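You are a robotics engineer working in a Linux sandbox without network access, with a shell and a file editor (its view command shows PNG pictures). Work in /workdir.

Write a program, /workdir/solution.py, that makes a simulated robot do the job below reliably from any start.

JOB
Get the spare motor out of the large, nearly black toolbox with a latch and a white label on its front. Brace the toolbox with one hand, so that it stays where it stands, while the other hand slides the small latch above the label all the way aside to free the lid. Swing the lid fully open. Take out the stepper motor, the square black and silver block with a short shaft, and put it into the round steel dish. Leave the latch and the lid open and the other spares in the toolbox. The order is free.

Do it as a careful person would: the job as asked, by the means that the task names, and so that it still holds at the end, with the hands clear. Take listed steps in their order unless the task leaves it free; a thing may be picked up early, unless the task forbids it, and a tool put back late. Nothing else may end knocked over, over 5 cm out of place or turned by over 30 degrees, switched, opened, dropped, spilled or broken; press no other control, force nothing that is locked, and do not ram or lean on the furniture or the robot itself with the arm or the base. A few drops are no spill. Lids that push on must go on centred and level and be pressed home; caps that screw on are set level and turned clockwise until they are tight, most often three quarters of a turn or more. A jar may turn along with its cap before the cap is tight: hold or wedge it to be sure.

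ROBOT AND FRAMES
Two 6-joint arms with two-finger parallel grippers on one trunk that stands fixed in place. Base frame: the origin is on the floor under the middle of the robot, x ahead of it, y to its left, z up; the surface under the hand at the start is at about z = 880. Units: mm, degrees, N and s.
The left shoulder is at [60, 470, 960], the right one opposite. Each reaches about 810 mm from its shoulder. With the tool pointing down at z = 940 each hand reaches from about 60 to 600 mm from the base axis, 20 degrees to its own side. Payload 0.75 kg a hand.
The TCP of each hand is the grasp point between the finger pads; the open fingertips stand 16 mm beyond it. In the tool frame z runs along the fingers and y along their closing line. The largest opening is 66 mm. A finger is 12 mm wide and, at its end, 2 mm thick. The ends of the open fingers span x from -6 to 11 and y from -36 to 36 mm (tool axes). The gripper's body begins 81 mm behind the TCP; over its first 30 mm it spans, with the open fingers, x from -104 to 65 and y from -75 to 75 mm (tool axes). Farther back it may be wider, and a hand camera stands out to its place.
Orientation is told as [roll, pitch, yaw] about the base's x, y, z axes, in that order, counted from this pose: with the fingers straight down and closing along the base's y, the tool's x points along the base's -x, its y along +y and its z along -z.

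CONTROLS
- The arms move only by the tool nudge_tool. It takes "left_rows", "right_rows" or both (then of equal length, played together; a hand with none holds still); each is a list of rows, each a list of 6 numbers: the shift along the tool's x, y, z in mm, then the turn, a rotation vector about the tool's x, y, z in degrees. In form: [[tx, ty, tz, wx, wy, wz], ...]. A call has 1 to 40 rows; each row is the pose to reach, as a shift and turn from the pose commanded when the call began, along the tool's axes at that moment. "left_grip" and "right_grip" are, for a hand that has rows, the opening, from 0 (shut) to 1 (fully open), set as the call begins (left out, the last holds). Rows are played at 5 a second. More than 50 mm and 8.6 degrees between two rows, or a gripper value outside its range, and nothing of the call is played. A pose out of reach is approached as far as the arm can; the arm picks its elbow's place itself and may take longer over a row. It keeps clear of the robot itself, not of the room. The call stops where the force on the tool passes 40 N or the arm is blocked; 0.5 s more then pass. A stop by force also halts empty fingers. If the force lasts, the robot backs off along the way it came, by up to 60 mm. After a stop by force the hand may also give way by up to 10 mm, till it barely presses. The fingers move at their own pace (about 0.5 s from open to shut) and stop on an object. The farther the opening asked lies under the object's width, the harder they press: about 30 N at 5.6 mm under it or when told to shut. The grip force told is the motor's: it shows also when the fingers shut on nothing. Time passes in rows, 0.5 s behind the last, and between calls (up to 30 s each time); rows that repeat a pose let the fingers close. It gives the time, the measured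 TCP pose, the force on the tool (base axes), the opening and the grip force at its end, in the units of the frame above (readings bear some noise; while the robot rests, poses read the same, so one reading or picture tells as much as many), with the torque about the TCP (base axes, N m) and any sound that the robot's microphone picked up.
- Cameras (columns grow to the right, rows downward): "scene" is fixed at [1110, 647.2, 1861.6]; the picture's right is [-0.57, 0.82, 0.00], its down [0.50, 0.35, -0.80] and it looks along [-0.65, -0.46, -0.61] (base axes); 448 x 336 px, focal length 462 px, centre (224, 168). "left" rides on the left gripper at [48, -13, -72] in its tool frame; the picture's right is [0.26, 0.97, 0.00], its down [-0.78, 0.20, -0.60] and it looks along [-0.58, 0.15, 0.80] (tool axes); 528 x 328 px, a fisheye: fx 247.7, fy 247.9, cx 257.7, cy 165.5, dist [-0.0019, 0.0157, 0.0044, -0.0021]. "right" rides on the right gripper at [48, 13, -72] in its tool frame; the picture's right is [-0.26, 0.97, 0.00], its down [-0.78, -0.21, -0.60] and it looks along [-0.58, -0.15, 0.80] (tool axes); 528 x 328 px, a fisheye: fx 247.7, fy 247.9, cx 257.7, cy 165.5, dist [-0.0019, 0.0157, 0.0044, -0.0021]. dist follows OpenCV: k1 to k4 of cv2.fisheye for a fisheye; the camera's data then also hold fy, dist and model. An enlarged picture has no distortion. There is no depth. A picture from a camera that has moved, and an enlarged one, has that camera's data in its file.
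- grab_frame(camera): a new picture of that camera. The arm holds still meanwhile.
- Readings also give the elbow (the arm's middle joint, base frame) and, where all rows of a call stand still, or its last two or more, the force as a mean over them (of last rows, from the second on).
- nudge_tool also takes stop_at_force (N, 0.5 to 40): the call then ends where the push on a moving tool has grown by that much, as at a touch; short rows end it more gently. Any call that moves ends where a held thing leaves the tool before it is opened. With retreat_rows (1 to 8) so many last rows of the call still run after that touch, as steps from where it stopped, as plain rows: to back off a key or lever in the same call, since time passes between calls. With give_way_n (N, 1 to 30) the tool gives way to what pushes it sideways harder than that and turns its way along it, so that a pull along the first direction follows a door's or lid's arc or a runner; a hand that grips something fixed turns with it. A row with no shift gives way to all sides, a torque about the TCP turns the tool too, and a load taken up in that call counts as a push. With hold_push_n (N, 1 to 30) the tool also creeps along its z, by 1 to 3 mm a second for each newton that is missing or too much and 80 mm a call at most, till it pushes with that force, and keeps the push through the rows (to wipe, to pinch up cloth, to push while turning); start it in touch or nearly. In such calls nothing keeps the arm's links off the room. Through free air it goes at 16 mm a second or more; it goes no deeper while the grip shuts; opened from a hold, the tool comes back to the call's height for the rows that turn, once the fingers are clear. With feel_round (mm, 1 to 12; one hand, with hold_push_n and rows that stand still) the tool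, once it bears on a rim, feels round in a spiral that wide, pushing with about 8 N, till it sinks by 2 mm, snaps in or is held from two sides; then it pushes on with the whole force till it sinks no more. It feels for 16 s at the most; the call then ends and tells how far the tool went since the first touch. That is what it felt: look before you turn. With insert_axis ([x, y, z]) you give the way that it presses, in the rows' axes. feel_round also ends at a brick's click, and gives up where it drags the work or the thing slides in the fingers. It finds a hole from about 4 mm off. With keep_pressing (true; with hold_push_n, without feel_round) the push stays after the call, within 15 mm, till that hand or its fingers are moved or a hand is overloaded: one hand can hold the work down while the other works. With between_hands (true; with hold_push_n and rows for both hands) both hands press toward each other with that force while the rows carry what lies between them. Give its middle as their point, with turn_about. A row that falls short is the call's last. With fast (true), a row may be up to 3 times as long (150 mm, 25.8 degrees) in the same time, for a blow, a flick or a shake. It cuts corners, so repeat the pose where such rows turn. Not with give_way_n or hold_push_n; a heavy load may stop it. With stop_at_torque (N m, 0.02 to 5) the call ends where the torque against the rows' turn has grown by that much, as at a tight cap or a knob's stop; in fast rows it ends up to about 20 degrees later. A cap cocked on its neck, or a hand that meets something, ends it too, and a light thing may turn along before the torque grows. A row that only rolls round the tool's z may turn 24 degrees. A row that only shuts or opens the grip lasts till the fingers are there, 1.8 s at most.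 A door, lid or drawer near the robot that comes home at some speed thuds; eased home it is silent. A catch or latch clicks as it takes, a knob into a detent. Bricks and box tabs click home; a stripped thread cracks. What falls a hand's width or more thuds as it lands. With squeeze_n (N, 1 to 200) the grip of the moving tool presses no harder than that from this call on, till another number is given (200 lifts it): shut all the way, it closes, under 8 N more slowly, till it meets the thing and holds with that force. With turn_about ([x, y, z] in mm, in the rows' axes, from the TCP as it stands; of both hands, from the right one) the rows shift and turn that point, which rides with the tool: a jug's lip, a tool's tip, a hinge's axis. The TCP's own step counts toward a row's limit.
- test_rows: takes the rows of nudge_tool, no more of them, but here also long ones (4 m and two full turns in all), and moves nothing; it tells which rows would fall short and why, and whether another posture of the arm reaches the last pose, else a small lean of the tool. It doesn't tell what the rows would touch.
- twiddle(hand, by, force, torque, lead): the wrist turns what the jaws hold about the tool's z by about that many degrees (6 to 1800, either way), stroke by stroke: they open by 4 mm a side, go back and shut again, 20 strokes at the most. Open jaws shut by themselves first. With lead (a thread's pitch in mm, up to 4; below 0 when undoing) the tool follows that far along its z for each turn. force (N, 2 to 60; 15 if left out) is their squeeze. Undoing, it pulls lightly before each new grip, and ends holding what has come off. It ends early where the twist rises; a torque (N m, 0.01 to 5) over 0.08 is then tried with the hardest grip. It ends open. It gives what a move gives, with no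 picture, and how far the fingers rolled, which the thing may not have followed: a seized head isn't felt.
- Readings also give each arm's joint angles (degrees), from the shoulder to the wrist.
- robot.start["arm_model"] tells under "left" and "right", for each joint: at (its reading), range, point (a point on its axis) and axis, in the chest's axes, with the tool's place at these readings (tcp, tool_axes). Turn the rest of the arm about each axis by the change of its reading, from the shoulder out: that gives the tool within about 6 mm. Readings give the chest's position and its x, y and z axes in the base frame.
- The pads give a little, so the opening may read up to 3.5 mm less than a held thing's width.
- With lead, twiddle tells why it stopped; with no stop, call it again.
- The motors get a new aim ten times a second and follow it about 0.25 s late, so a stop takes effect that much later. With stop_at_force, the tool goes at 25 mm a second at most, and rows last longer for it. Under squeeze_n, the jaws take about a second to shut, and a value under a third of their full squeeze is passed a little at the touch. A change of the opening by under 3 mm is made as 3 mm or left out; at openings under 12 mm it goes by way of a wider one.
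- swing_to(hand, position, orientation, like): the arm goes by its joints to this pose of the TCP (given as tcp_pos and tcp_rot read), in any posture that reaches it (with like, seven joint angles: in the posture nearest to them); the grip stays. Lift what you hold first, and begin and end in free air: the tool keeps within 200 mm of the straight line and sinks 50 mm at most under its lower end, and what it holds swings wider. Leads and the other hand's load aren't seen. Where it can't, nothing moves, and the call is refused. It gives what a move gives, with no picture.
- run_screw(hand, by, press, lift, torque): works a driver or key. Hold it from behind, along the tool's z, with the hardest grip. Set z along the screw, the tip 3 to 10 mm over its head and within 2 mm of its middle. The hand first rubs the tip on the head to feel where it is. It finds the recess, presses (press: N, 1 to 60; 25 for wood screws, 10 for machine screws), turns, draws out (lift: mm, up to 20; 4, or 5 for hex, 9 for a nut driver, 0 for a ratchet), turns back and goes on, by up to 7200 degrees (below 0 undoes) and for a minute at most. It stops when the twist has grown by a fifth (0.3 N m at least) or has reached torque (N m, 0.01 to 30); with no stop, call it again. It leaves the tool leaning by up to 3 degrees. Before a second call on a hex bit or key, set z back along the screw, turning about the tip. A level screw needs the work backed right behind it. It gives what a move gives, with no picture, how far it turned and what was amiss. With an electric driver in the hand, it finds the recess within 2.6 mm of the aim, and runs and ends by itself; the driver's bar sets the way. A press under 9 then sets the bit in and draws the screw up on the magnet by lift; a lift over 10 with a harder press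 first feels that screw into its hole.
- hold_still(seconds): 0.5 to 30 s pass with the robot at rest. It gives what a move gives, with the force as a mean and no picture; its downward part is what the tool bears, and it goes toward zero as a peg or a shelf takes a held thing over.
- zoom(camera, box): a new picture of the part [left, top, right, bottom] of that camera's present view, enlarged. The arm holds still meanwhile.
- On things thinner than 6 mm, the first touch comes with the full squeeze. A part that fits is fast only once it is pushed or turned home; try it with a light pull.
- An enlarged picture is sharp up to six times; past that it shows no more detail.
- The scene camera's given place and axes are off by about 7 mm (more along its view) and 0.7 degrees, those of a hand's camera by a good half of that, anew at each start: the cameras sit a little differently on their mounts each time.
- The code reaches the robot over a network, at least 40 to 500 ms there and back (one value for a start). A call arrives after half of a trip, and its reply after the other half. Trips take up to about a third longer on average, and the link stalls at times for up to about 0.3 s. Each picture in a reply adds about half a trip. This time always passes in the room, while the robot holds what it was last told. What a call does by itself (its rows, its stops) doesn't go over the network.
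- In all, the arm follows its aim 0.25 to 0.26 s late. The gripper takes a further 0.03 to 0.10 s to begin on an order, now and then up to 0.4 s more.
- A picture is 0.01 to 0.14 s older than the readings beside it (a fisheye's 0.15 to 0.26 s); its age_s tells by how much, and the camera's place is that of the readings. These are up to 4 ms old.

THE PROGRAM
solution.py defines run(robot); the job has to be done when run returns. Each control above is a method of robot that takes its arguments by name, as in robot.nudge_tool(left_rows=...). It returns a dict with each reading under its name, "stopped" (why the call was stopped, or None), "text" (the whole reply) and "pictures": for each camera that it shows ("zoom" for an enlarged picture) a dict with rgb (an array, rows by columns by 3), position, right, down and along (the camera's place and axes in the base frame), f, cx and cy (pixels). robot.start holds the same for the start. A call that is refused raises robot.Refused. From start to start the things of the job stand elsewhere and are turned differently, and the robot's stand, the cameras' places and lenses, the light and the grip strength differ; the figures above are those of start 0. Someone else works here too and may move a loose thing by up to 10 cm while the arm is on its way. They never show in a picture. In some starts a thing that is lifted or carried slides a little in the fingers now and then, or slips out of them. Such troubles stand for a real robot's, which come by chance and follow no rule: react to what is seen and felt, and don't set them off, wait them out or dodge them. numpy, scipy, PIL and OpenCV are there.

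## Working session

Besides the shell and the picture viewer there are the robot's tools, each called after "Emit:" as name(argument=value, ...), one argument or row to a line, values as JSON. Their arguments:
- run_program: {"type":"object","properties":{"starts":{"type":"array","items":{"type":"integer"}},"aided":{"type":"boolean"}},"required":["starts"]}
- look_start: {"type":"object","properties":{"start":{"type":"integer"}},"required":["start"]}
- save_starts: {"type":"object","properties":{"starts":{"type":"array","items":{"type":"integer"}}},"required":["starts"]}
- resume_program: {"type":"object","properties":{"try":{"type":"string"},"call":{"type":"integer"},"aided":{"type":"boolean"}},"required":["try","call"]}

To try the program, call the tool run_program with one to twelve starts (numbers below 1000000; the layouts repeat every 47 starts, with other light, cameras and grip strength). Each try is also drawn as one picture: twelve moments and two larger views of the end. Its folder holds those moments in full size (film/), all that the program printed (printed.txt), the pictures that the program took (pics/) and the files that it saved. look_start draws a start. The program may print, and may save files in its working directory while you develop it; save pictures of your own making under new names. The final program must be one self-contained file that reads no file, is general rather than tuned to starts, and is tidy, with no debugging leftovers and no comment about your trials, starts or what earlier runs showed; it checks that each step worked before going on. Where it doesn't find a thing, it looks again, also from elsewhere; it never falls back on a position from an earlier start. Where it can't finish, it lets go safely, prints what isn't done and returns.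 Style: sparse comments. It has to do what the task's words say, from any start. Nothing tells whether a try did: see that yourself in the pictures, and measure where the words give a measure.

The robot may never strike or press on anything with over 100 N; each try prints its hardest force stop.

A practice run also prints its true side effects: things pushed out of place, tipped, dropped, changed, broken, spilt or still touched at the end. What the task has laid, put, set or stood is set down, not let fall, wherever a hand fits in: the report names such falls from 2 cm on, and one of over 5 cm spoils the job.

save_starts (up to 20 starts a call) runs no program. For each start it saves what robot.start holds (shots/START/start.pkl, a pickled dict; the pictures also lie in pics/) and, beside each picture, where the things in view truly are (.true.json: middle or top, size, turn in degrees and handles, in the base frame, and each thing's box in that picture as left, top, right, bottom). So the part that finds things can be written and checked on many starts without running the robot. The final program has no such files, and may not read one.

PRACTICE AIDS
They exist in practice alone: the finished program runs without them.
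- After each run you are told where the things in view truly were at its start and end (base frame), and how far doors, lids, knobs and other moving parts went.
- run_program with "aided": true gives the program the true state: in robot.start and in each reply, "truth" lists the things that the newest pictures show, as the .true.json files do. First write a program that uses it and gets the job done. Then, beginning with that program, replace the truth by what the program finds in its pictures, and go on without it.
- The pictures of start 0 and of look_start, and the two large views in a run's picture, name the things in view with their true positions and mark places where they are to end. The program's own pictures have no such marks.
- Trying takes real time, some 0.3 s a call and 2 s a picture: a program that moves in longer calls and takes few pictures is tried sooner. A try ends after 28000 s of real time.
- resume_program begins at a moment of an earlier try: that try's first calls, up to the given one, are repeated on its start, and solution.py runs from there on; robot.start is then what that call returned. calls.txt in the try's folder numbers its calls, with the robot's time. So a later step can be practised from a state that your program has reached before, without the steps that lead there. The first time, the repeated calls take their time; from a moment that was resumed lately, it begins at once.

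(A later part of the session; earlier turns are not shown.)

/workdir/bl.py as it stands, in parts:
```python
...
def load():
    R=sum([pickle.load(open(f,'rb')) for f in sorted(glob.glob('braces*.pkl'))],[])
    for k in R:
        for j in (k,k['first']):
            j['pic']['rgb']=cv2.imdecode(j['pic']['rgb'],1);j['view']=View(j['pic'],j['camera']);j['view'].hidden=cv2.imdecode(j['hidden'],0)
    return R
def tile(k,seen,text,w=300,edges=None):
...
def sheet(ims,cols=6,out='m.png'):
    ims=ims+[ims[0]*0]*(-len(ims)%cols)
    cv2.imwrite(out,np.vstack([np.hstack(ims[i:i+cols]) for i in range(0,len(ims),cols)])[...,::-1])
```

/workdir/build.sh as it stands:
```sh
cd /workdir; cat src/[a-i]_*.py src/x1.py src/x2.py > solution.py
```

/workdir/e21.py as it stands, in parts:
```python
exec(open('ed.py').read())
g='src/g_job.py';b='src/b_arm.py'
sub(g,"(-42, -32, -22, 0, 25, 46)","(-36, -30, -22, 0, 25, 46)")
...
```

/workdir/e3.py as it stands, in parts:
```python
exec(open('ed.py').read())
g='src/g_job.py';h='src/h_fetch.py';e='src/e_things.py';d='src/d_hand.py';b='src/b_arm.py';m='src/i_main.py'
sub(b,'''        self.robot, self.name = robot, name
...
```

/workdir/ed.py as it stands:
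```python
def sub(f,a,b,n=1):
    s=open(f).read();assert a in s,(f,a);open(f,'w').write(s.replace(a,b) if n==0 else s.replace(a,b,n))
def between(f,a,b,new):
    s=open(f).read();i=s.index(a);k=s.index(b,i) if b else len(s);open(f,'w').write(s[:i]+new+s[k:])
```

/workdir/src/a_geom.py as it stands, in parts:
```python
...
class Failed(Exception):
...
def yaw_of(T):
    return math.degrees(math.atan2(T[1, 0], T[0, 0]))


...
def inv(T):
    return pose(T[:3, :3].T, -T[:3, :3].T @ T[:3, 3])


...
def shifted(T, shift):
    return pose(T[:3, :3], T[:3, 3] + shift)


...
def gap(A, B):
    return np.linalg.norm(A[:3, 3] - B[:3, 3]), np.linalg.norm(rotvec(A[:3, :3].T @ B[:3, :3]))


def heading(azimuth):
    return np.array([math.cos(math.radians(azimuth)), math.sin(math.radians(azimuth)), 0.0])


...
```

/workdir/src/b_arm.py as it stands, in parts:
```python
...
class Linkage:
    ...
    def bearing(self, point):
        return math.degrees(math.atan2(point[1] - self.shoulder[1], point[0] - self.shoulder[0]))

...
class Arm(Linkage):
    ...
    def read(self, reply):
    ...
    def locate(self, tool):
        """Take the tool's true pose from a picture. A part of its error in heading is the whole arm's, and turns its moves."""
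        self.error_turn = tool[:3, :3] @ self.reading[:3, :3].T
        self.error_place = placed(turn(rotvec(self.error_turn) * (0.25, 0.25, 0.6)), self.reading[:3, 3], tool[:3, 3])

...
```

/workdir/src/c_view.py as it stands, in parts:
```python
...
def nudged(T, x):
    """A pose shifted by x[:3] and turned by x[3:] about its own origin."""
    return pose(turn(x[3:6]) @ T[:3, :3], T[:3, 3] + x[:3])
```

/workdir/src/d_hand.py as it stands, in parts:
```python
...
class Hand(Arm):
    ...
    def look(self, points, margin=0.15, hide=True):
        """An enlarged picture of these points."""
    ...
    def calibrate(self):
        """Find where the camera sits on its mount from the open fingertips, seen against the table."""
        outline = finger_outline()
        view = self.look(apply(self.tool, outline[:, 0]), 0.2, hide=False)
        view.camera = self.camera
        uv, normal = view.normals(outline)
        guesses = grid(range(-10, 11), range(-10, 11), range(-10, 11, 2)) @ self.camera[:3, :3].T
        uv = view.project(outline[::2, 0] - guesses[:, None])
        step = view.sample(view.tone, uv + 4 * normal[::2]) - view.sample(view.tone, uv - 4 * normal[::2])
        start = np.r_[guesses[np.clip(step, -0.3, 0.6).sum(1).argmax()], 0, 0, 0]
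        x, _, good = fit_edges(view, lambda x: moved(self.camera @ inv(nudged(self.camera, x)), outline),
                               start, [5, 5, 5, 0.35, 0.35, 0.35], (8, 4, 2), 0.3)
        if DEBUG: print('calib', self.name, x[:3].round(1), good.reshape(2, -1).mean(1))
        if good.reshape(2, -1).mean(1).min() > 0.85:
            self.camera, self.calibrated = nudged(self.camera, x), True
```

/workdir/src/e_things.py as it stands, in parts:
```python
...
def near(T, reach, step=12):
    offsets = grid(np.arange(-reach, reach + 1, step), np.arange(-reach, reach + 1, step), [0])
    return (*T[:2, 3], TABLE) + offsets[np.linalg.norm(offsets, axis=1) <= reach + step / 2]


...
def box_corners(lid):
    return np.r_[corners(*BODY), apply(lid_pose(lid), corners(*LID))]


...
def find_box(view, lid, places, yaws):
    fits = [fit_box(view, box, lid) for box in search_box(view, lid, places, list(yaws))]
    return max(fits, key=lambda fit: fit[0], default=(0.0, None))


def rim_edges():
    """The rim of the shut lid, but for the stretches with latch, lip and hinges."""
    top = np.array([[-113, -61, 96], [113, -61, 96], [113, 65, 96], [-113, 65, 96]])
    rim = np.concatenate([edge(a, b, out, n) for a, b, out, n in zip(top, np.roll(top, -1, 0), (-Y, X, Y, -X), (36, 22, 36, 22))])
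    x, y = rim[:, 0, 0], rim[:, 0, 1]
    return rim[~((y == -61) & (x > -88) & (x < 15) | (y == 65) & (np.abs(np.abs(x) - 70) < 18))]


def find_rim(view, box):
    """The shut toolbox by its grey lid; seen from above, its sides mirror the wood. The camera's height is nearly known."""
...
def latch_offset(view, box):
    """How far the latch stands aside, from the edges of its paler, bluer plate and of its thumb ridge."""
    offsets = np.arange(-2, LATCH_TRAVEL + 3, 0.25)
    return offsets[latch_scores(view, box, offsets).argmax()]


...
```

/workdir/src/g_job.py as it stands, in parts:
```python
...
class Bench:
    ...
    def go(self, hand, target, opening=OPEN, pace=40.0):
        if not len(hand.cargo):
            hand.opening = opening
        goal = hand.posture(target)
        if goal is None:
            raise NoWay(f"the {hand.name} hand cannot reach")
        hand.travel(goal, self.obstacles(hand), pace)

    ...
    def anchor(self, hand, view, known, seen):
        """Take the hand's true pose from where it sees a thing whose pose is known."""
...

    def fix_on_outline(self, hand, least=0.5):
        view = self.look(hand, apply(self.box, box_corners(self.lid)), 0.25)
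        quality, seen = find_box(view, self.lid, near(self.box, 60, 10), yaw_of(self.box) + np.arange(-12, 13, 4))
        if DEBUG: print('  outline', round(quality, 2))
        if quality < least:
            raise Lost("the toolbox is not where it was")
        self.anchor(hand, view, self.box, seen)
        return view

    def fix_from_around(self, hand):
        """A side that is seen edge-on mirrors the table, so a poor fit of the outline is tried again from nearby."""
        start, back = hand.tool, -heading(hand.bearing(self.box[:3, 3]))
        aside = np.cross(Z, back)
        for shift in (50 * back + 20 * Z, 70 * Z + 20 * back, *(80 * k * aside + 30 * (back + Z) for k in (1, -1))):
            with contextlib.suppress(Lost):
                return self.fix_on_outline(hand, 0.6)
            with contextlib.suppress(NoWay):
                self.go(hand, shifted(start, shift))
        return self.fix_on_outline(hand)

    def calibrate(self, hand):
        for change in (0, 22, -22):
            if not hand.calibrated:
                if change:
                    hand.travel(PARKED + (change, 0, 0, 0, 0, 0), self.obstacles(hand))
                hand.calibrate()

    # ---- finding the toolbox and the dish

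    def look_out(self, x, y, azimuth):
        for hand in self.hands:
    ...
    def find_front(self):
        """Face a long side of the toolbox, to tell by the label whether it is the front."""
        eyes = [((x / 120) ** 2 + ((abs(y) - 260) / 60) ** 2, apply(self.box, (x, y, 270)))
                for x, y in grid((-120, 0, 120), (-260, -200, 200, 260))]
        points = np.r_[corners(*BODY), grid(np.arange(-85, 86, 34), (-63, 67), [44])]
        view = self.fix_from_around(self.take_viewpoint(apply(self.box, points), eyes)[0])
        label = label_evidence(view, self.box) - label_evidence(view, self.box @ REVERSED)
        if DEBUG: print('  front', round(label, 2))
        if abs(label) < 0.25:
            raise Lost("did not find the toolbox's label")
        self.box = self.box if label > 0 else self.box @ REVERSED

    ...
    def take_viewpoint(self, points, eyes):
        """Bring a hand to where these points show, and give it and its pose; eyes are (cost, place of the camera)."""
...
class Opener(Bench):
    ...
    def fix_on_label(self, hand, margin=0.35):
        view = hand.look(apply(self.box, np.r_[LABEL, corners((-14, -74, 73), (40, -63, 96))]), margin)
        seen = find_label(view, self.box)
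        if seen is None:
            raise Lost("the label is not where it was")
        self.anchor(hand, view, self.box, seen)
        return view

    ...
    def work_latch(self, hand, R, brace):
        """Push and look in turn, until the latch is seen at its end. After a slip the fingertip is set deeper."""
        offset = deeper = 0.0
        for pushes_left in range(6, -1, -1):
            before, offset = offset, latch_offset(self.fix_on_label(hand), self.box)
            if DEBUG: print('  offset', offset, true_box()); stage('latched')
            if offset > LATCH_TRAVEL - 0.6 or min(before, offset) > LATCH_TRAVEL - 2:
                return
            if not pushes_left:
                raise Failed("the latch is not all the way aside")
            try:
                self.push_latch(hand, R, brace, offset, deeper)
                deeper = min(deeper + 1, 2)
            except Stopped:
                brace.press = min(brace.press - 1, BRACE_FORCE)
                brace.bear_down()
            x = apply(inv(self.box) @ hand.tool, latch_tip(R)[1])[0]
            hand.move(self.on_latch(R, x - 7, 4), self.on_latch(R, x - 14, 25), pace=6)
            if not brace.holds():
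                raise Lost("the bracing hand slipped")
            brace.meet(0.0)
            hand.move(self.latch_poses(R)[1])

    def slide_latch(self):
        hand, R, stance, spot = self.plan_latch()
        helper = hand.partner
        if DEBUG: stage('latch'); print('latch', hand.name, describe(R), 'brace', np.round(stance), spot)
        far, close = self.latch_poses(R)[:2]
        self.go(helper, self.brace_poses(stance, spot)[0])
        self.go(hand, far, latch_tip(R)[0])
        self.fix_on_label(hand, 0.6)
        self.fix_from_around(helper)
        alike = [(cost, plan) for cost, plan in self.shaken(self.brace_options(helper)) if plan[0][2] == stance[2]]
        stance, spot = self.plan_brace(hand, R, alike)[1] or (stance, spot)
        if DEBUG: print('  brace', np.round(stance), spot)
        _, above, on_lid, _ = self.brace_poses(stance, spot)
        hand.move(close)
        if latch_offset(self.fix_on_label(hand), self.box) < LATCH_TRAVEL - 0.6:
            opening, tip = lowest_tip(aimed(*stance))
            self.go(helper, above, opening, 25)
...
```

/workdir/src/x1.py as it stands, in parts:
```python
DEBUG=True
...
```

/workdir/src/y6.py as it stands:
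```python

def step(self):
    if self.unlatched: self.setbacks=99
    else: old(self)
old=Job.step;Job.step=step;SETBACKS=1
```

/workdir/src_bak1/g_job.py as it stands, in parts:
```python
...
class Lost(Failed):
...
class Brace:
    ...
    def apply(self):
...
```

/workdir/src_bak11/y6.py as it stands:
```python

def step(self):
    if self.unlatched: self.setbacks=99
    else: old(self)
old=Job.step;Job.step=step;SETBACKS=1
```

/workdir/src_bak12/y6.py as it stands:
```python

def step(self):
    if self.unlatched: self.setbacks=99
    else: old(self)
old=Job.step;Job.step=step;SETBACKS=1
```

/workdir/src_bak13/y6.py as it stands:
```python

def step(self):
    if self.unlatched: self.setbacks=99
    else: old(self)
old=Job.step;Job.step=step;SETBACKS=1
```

```bash
cd /workdir && cat > e22.py <<'EOF'
exec(open('ed.py').read())
f='src/d_hand.py'
between(f,"        if good.reshape(2, -1).mean(1).min() > 0.85:",None,
"""        quality = good.reshape(2, -1).mean(1).min()
        if quality > max(self.calibration, 0.55):
            self.camera, self.calibration = nudged(self.camera, x), quality
""")
f='src/g_job.py'
sub(f,"if not hand.calibrated:","if hand.calibration < 0.85:")
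between(f,"    def fix_on_outline(self, hand, least=0.5):","    def calibrate(self, hand):",
'''    def fix_on_outline(self, hand, least=0.5):
        view = self.look(hand, apply(self.box, box_corners(self.lid)), 0.25)
        quality, seen = find_box(view, self.lid, near(self.box, 60, 10), yaw_of(self.box) + np.arange(-12, 13, 4))
        if DEBUG: print('  outline', round(quality, 2))
        if quality < least:
            raise Lost("the toolbox is not where it was")
        self.anchor(hand, view, self.box, seen)
        return view

    def fix_on_rim(self, hand, least=0.5):
        hand.locate(hand.reading)
        view = self.look(hand, apply(self.box, box_corners(0)), 0.25)
        quality, seen = find_rim(view, self.box)
        if DEBUG: print('  rim', round(quality, 2))
        if quality < least:
            raise Lost("the lid is not where it was")
        self.anchor(hand, view, self.box, seen)

    def fix_from_around(self, hand, fix, good):
        """A poor fit is tried again from nearby."""
        start, back = hand.tool, -heading(hand.bearing(self.box[:3, 3]))
        aside = np.cross(Z, back)
        for shift in (50 * back + 20 * Z, 70 * Z + 20 * back, *(80 * k * aside + 30 * (back + Z) for k in (1, -1))):
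            with contextlib.suppress(Lost):
                return fix(hand, good)
            with contextlib.suppress(NoWay):
                self.go(hand, shifted(start, shift))
        return fix(hand)

''')
sub(f,"view = self.fix_from_around(self.take_viewpoint(apply(self.box, points), eyes)[0])","view = self.fix_from_around(self.take_viewpoint(apply(self.box, points), eyes)[0], self.fix_on_outline, 0.6)")
sub(f,"self.fix_from_around(helper)","self.fix_from_around(helper, self.fix_on_rim, 0.68)")
EOF
python3 e22.py; grep -n "fix_from_around\|fix_on_outline\|calibrat" src/*.py; cat src/c_view.py
```

```text
src/d_hand.py:49:        self.calibration, self.cargo = 0.0, np.zeros((0, 3))
src/d_hand.py:148:    def calibrate(self):
src/d_hand.py:162:        if quality > max(self.calibration, 0.55):
src/d_hand.py:163:            self.camera, self.calibration = nudged(self.camera, x), quality
src/g_job.py:108:    def fix_on_outline(self, hand, least=0.5):
src/g_job.py:126:    def fix_from_around(self, hand, fix, good):
src/g_job.py:137:    def calibrate(self, hand):
src/g_job.py:139:            if hand.calibration < 0.85:
src/g_job.py:142:                hand.calibrate()
src/g_job.py:194:        view = self.fix_from_around(self.take_viewpoint(apply(self.box, points), eyes)[0], self.fix_on_outline, 0.6)
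src/g_job.py:489:        self.fix_from_around(helper, self.fix_on_rim, 0.68)
src/h_fetch.py:72:        self.fix_on_outline(hand)
src/h_fetch.py:280:                self.fix_on_outline(hand)
src/i_main.py:22:            self.calibrate(hand)
src/y2.py:12:            h=j.left;j.calibrate(h)
src/y2.py:14:            j.go(h,j.brace_poses(st,spot)[0]);j.fix_on_outline(h)
src/y3.py:10:            for h in j.hands: j.calibrate(h)

# ---------------------------------------------------------------- pictures

def camera_pose(picture):
    axes = np.column_stack([picture["right"], picture["down"], picture["along"]])
    return pose(Rotation.from_matrix(axes).as_matrix(), picture["position"])


def pixel(picture, points):
    """Where points in the camera's own frame fall in its whole picture, fisheye or not."""
    p = np.asarray(points, float)
    off = np.hypot(p[..., 0], p[..., 1]) + 1e-9
    scale = np.arctan2(off, p[..., 2]) / off if picture.get("model") == "fisheye" else 1 / np.maximum(p[..., 2], 1)
    return p[..., :2] * (picture["f"] * scale)[..., None] + (picture["cx"], picture["cy"])


def ramp(value, low, high):
    return np.clip((value - low) / (high - low), 0, 1)


class View:
    """A picture without distortion, and the pose of the camera that took it."""

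    def __init__(self, picture, camera):
        self.rgb = np.asarray(picture["rgb"]).astype(np.float32)
        self.f, self.centre = picture["f"], np.array([picture["cx"], picture["cy"]]) - 0.5
        self.camera = camera
        self.size = np.array(self.rgb.shape[1::-1])
        self.light = cv2.GaussianBlur(self.rgb.mean(2), (0, 0), 0.8)
        self.tone = np.log(self.light + 12)
        soft = cv2.GaussianBlur(self.rgb, (0, 0), 1.2) + 8
        self.warmth = np.log(soft[..., 0] / soft[..., 2])
        self.hidden = np.zeros(self.light.shape, np.uint8)

    def project(self, points):
        p = (np.asarray(points, float) - self.camera[:3, 3]) @ self.camera[:3, :3]
        return self.centre + self.f * p[..., :2] / np.maximum(p[..., 2:], 1)

    def rays(self, uv):
        d = (np.asarray(uv, float) - self.centre) / self.f
        return np.concatenate([d, np.ones_like(d[..., :1])], -1) @ self.camera[:3, :3].T

    def on_level(self, uv, height):
        d = self.rays(uv)
        return self.camera[:3, 3] + d * (height - self.camera[2, 3]) / d[..., 2:]

    def scale(self, point):
        """Pixels to a millimetre at this point."""
        return self.f / max((point - self.camera[:3, 3]) @ self.camera[:3, 2], 1)

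    def sample(self, image, uv):
        flat = np.asarray(uv, np.float32).reshape(-1, 2)
        padded = np.resize(flat, (-(-len(flat) // 1024), 1024, 2))
        values = cv2.remap(image, padded, None, cv2.INTER_LINEAR, borderMode=cv2.BORDER_REPLICATE)
        return values.ravel()[:len(flat)].reshape(np.shape(uv)[:-1])

    def at(self, image, points, unseen):
        """What an image of this view holds at points in the room."""
        uv = self.project(points)
        return np.where(self.shows(uv), self.sample(image, uv), unseen)

    def against_wood(self):
        """Tone and warmth, counted from those of the bare table: the warm, bright part of the picture."""
        seen = self.hidden == 0
        tone, warmth = self.tone[seen], self.warmth[seen]
        bright = tone > np.percentile(tone, 97) - 0.6
        bare = bright & (warmth >= np.percentile(warmth[bright], 85) - 0.12)
        return self.tone - np.median(tone[bare]), self.warmth - np.median(warmth[bare])

    def woody(self):
        tone, warmth = self.against_wood
        return ramp(warmth, -0.2, -0.08) * ramp(tone, -0.8, -0.5)

    def glow(self):
        """Brightness, with what is greyer than wood toned down."""
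        return self.light * np.exp(np.clip(self.against_wood[1], -0.4, 0))

    def silver(self):
        """Brightness, with what is greyer than wood toned up."""
        return self.light * np.exp(-2.5 * np.clip(self.against_wood[1], -0.25, 0.05))

    def colour(self):
        """From grey to the colour of wood, whatever the brightness."""
        return 100 * np.exp(2 * np.clip(self.against_wood[1], -0.3, -0.05))

    def shows(self, uv):
        return ((uv > 1) & (uv < self.size - 2)).all(-1) & (self.sample(self.hidden, uv) == 0)

    def hide(self, points, margin=0):
        """Leave out what lies behind the convex hull of these points."""
        hull = cv2.convexHull(np.clip(self.project(points), -9000, 9000).round().astype(np.int32))
        cv2.fillConvexPoly(self.hidden, hull, 255)
        if margin:
            cv2.polylines(self.hidden, [hull], True, 255, 2 * int(margin))

    def normals(self, edges):
        """Picture points of model edges, and unit normals toward their brighter side."""
        uv = self.project(edges[:, 0])
        along = unit(self.project(edges[:, 0] + edges[:, 1]) - uv + 1e-9)
        normal = np.stack([-along[:, 1], along[:, 0]], -1)
        side = ((self.project(edges[:, 0] + edges[:, 2]) - uv) * normal).sum(-1)
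        return uv, normal * np.where(side < 0, -1, 1)[:, None]

    def match(self, edges, reach, contrast, cue):
        """Look across each edge for a step up in the image named by cue; "relief" takes a step either way.
        Gives points, normals and which were found."""
        uv, normal = self.normals(edges)
        offsets = np.arange(-reach - 2, reach + 2.1, 0.5)
        lines = uv[:, None] + offsets[:, None] * normal[:, None]
        profile = self.sample(self.light if cue == "relief" else getattr(self, cue), lines)
        step = profile[:, 6:] - profile[:, :-6]
        step = np.abs(step) if cue == "relief" else step
        offsets, rows = offsets[3:-3], np.arange(len(uv))
        relative = step / ((profile[:, 6:] + profile[:, :-6]) / 2 + 12)
        weight = self.shows(lines[:, 3:-3]) * (1 - 0.4 * (offsets / (reach + 1)) ** 2)
        k = 1 + np.argmax((np.sqrt(np.maximum(step, 0) * np.maximum(relative, 0)) * weight)[:, 1:-1], 1)
        a, b, c = step[rows, k - 1], step[rows, k], step[rows, k + 1]
        at = offsets[k] + 0.25 * np.clip((a - c) / np.minimum(a - 2 * b + c, -1e-6), -2, 2)
        found = (relative[rows, k] > contrast) & self.shows(uv) & (weight[rows, k] > 0)
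        return uv + at[:, None] * normal, normal, found


def edge(a, b, brighter, count):
    """Samples of a straight edge: rows of point, direction and the way to its brighter side."""
    a, b = np.asarray(a, float), np.asarray(b, float)
    t = (np.arange(count) + 1.0)[:, None] / (count + 1)
    return np.stack([a + t * (b - a), np.tile(unit(b - a), (count, 1)), np.tile(unit(brighter), (count, 1))], 1)


def outline(points, counts):
    """Edges of a flat polygon that is brighter than what is around it."""
    middle = np.mean(points, 0)
    return np.concatenate([edge(a, b, middle - (a + b) / 2, n) for a, b, n in zip(points, np.roll(points, -1, 0), counts)])


def circle(radius, height, count):
    out = np.array([heading(a) for a in np.linspace(0, 360, count, endpoint=False)])
    return np.stack([radius * out + height * Z, np.cross(Z, out), out], 1)


def cuboid_edges(low, high, spacing):
    """The twelve edges of a dark cuboid."""
    middle = np.add(low, high) / 2
    return np.concatenate([edge(a, b, np.sign((a + b) / 2 - middle), max(1, round(np.abs(b - a).max() / spacing)))
                           for a, b in itertools.combinations(corners(low, high), 2) if np.count_nonzero(a - b) == 1])


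def moved(T, edges):
    out = edges @ T[:3, :3].T
    out[:, 0] += T[:3, 3]
    return out


def on_steps(view, edges, contrast, within, cue):
    """For each edge, whether it shows and whether it lies on a step in the picture."""
    target, _, found = view.match(edges, round(2 * within), contrast, cue)
    uv = view.project(edges[:, 0])
    return view.shows(uv), found & (np.linalg.norm(target - uv, axis=1) < within)


def fit_edges(view, model, x, spread, reaches, contrast, within=1.5, cue="light"):
    """Fit the parameters of model(x) -> edges to the picture; spread is how far each may be from zero.
    Gives the parameters, and which edges show and which fit."""
    x, prior = np.array(x, float), np.diag(1 / np.square(spread))
    for reach in reaches:
        target, normal, found = view.match(model(x), max(2, round(reach)), contrast, cue)
        if found.sum() < 6:
            break

        def misses(x):
            return ((view.project(model(x)[:, 0]) - target) * normal).sum(1)[found]

        for leeway in (0.9, 0.6, 0.4, 0.3):
            r = misses(x)
            J = np.stack([(misses(x + d) - r) / 0.01 for d in 0.01 * np.eye(len(x))], 1)
            w = 1 / (1 + (r / max(0.6, leeway * reach)) ** 2) ** 2 / max(1, reach / 3) ** 2
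            x -= np.linalg.solve(J.T @ (w[:, None] * J) + prior, J.T @ (w * r) + prior @ x)
    return x, *on_steps(view, model(x), contrast, within, cue)


def share(shown, good):
    return good.sum() / (shown.sum() + 0.3 * (~shown).sum() + 1)


def peaks(scores, places, yaws, period, count):
    """Poses at the highest of the scores by yaw and place, kept apart."""
    for _ in range(count):
        i, k = np.unravel_index(scores.argmax(), scores.shape)
        yield pose(turn(yaws[i] * Z), places[k])
        far = np.linalg.norm(places - places[k], axis=1)
        scores -= 0.15 * (far < 14) + 9 * np.outer(np.abs(wrap(yaws - yaws[i], period)) < 14, far < 5)


def nudged(T, x):
    """A pose shifted by x[:3] and turned by x[3:] about its own origin."""
    return pose(turn(x[3:6]) @ T[:3, :3], T[:3, 3] + x[:3])
```

```bash
cd /workdir && cat > t88.py <<'EOF'
import glob,re,numpy as np
rows=[]
for f in sorted(glob.glob('runs/0[45]*/out.txt')+glob.glob('runs/060*/out.txt')):
    L=open(f).read().splitlines()
    for i,l in enumerate(L):
        if l.startswith('  offset') and L[i-1].startswith('  anchor'):
            v=np.array(re.search(r'\[(.*?)\]',L[i-1])[1].split(),float)
            rows.append((round(np.linalg.norm(v),1),f[5:-8],l.strip()))
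d=np.array([r[0] for r in rows]);print(len(d),np.percentile(d,[50,75,90,95,99]))
for r in sorted(rows)[-30:]: print(r)
EOF
python3 t88.py
```

```text
428 [ 2.3    4.825 10.03  13.9   21.557]
(np.float64(12.5), '046_start485', 'offset 25.75 T 7 4 3 L26.0')
(np.float64(12.5), '048_start508', 'offset 2.5 T 14 2 6 L3.1')
(np.float64(12.5), '050_start508', 'offset 0.0 T 8 -1 4 L0.6')
(np.float64(13.0), '050_start179', 'offset 2.25 T 7 4 6 L3.0')
(np.float64(13.1), '040_start139', 'offset 26.5')
(np.float64(13.2), '041_start193', 'offset 26.0 T 7 6 4 L26.0')
(np.float64(13.3), '042_start237', 'offset 26.25 T 7 -2 4 L26.0')
(np.float64(13.9), '044_start421', 'offset 26.25 T 7 0 4 L26.0')
(np.float64(13.9), '054_start189', 'offset 1.0 T 4 8 4 L0.6')
(np.float64(14.2), '041_start189', 'offset 2.25 T 19 27 17 L2.0')
(np.float64(14.2), '045_start475', 'offset 26.25 T 6 6 5 L26.0')
(np.float64(14.3), '041_start189', 'offset 27.0 T 24 61 37 L26.0')
(np.float64(14.3), '055_start508', 'offset 4.5 T 7 -0 3 L4.0')
(np.float64(14.8), '055_start189', 'offset 6.75 T 3 5 5 L6.4')
(np.float64(15.2), '055_start189', 'offset 13.25 T 14 22 20 L13.1')
(np.float64(16.0), '053_start189', 'offset 1.75 T 4 7 5 L1.4')
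(np.float64(16.5), '056_start189', 'offset 1.0 T 6 10 8 L0.6')
(np.float64(16.7), '041_start213', 'offset 26.0 T 7 8 5 L26.0')
(np.float64(17.4), '048_start509', 'offset 26.0 T 6 -1 5 L26.0')
(np.float64(17.4), '056_start189', 'offset 1.5 T 13 18 14 L1.2')
(np.float64(18.0), '055_start189', 'offset 10.5 T 9 8 10 L10.4')
(np.float64(18.2), '056_start509', 'offset 26.0 T 6 -3 5 L26.0')
(np.float64(18.3), '041_start189', 'offset 1.5 T 18 16 12 L1.2')
(np.float64(20.1), '054_start189', 'offset 26.5 T 13 31 17 L26.0')
(np.float64(20.9), '040_start146', 'offset 26.25')
(np.float64(21.8), '041_start189', 'offset 1.0 T 10 11 8 L0.7')
(np.float64(23.2), '054_start189', 'offset 18.25 T 9 22 11 L18.0')
(np.float64(23.6), '043_start319', 'offset 26.5 T 14 2 5 L26.0')
(np.float64(25.0), '050_start508', 'offset 1.75 T 25 3 13 L2.3')
(np.float64(31.4), '049_start508', 'offset 1.0 T 31 3 11 L1.5')
```

```bash
cd /workdir && cat > e23.py <<'EOF'
exec(open('ed.py').read())
f='src/g_job.py'
sub(f,'After a slip the fingertip is set deeper."""','After a slip or a miss the fingertip is set deeper."""')
sub(f,"""            before, offset = offset, latch_offset(self.fix_on_label(hand), self.box)
""","""            before, expected = offset, hand.tool
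            offset = latch_offset(self.fix_on_label(hand), self.box)
""")
sub(f,"""                raise Failed("the latch is not all the way aside")
""","""                raise Failed("the latch is not all the way aside")
            if gap(hand.tool, expected)[0] > 18:
                raise Lost("the toolbox did not stay where it stood")
""")
sub(f,"deeper = min(deeper + 1, 2)","deeper = max(deeper, min(deeper + 1, 2) if hand.swivelling else min(deeper + 2, 6))")
EOF
python3 e23.py; sh build.sh; cat > t89.py <<'EOF'
exec(open('bl.py').read())
import time
R=load();out=[];t=time.time()
for k in R:
    view,box=k['view'],k['box']
    view.camera=k['reading']@inv(k['tool'])@k['camera']
    q,seen=find_rim(view,box)
    tool=box@inv(seen)@k['reading']
    out.append((k['st'],q,gap(tool,k['reading']),seen,k))
print(len(out),(time.time()-t)/len(out))
print(np.sort([o[1] for o in out])[:25].round(2))
print(sorted([(round(o[2][0]),round(o[2][1],1),o[0]) for o in out])[-12:])
order=list(np.argsort([o[1] for o in out])[:10])+list(np.argsort([-o[2][0] for o in out])[:10])
sheet([tile(o[4],o[3],'%s %.2f %s'%(o[0],o[1],np.round(o[2])),w=330,edges=rim_edges()) for o in [out[i] for i in order]],5)
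EOF
python3 t89.py
```

```text
133 0.08287061963762556
[0.55 0.56 0.57 0.58 0.61 0.64 0.65 0.66 0.67 0.67 0.68 0.69 0.69 0.7  0.7  0.71 0.71 0.72 0.73 0.73 0.73 0.74 0.75 0.75 0.75]
[(23, np.float64(3.7), '114'), (23, np.float64(3.8), '490'), (23, np.float64(7.1), '130'), (24, np.float64(2.4), '12'), (25, np.float64(3.6), '189'), (25, np.float64(3.8), '283'), (25, np.float64(4.6), '104'), (26, np.float64(3.3), '330'), (26, np.float64(6.5), '213'), (27, np.float64(3.3), '142'), (29, np.float64(4.1), '144'), (29, np.float64(4.2), '473')]
```

View /workdir/m.png

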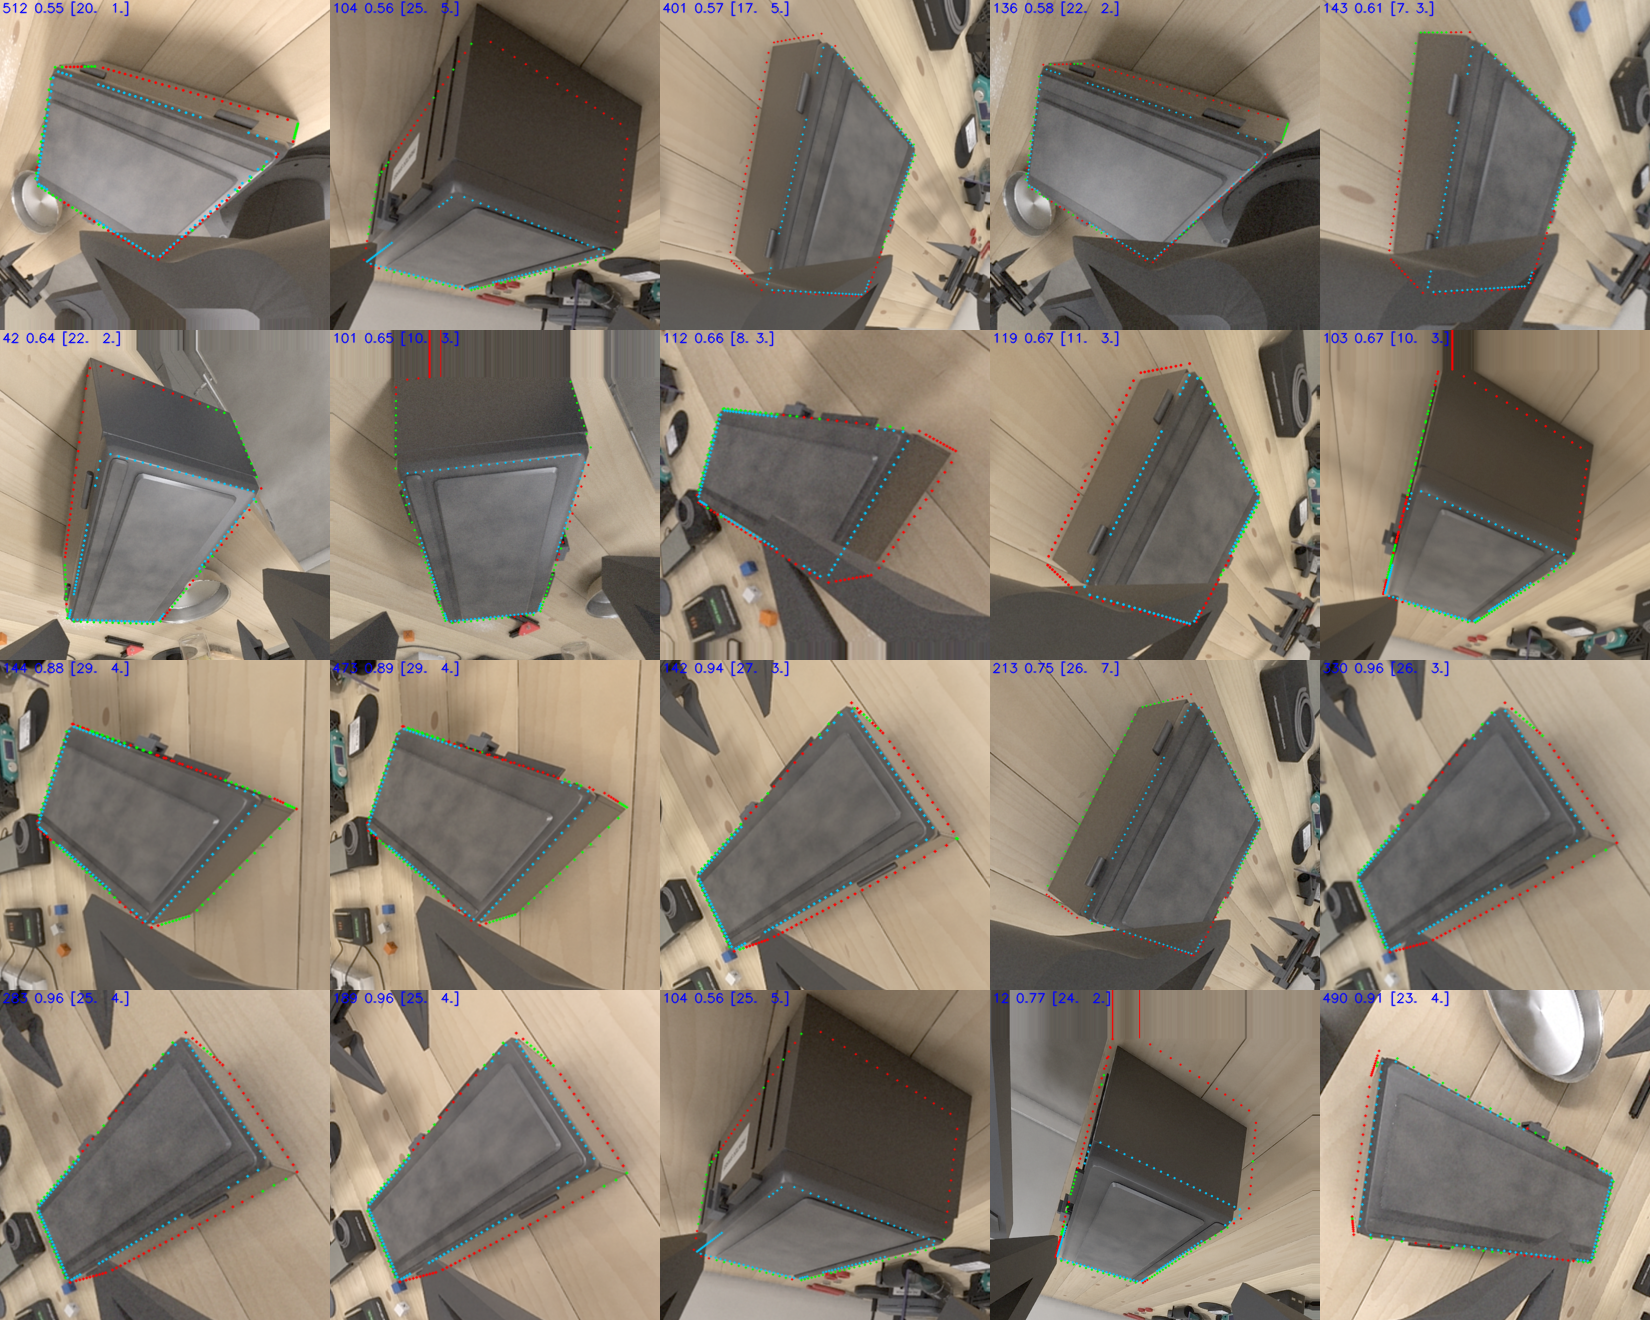

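```bash
cd /workdir && cp -r src src_bak14 && sh build.sh && cat src/y6.py >> solution.py && python3 -m py_compile solution.py
```

```text
(no output)
```

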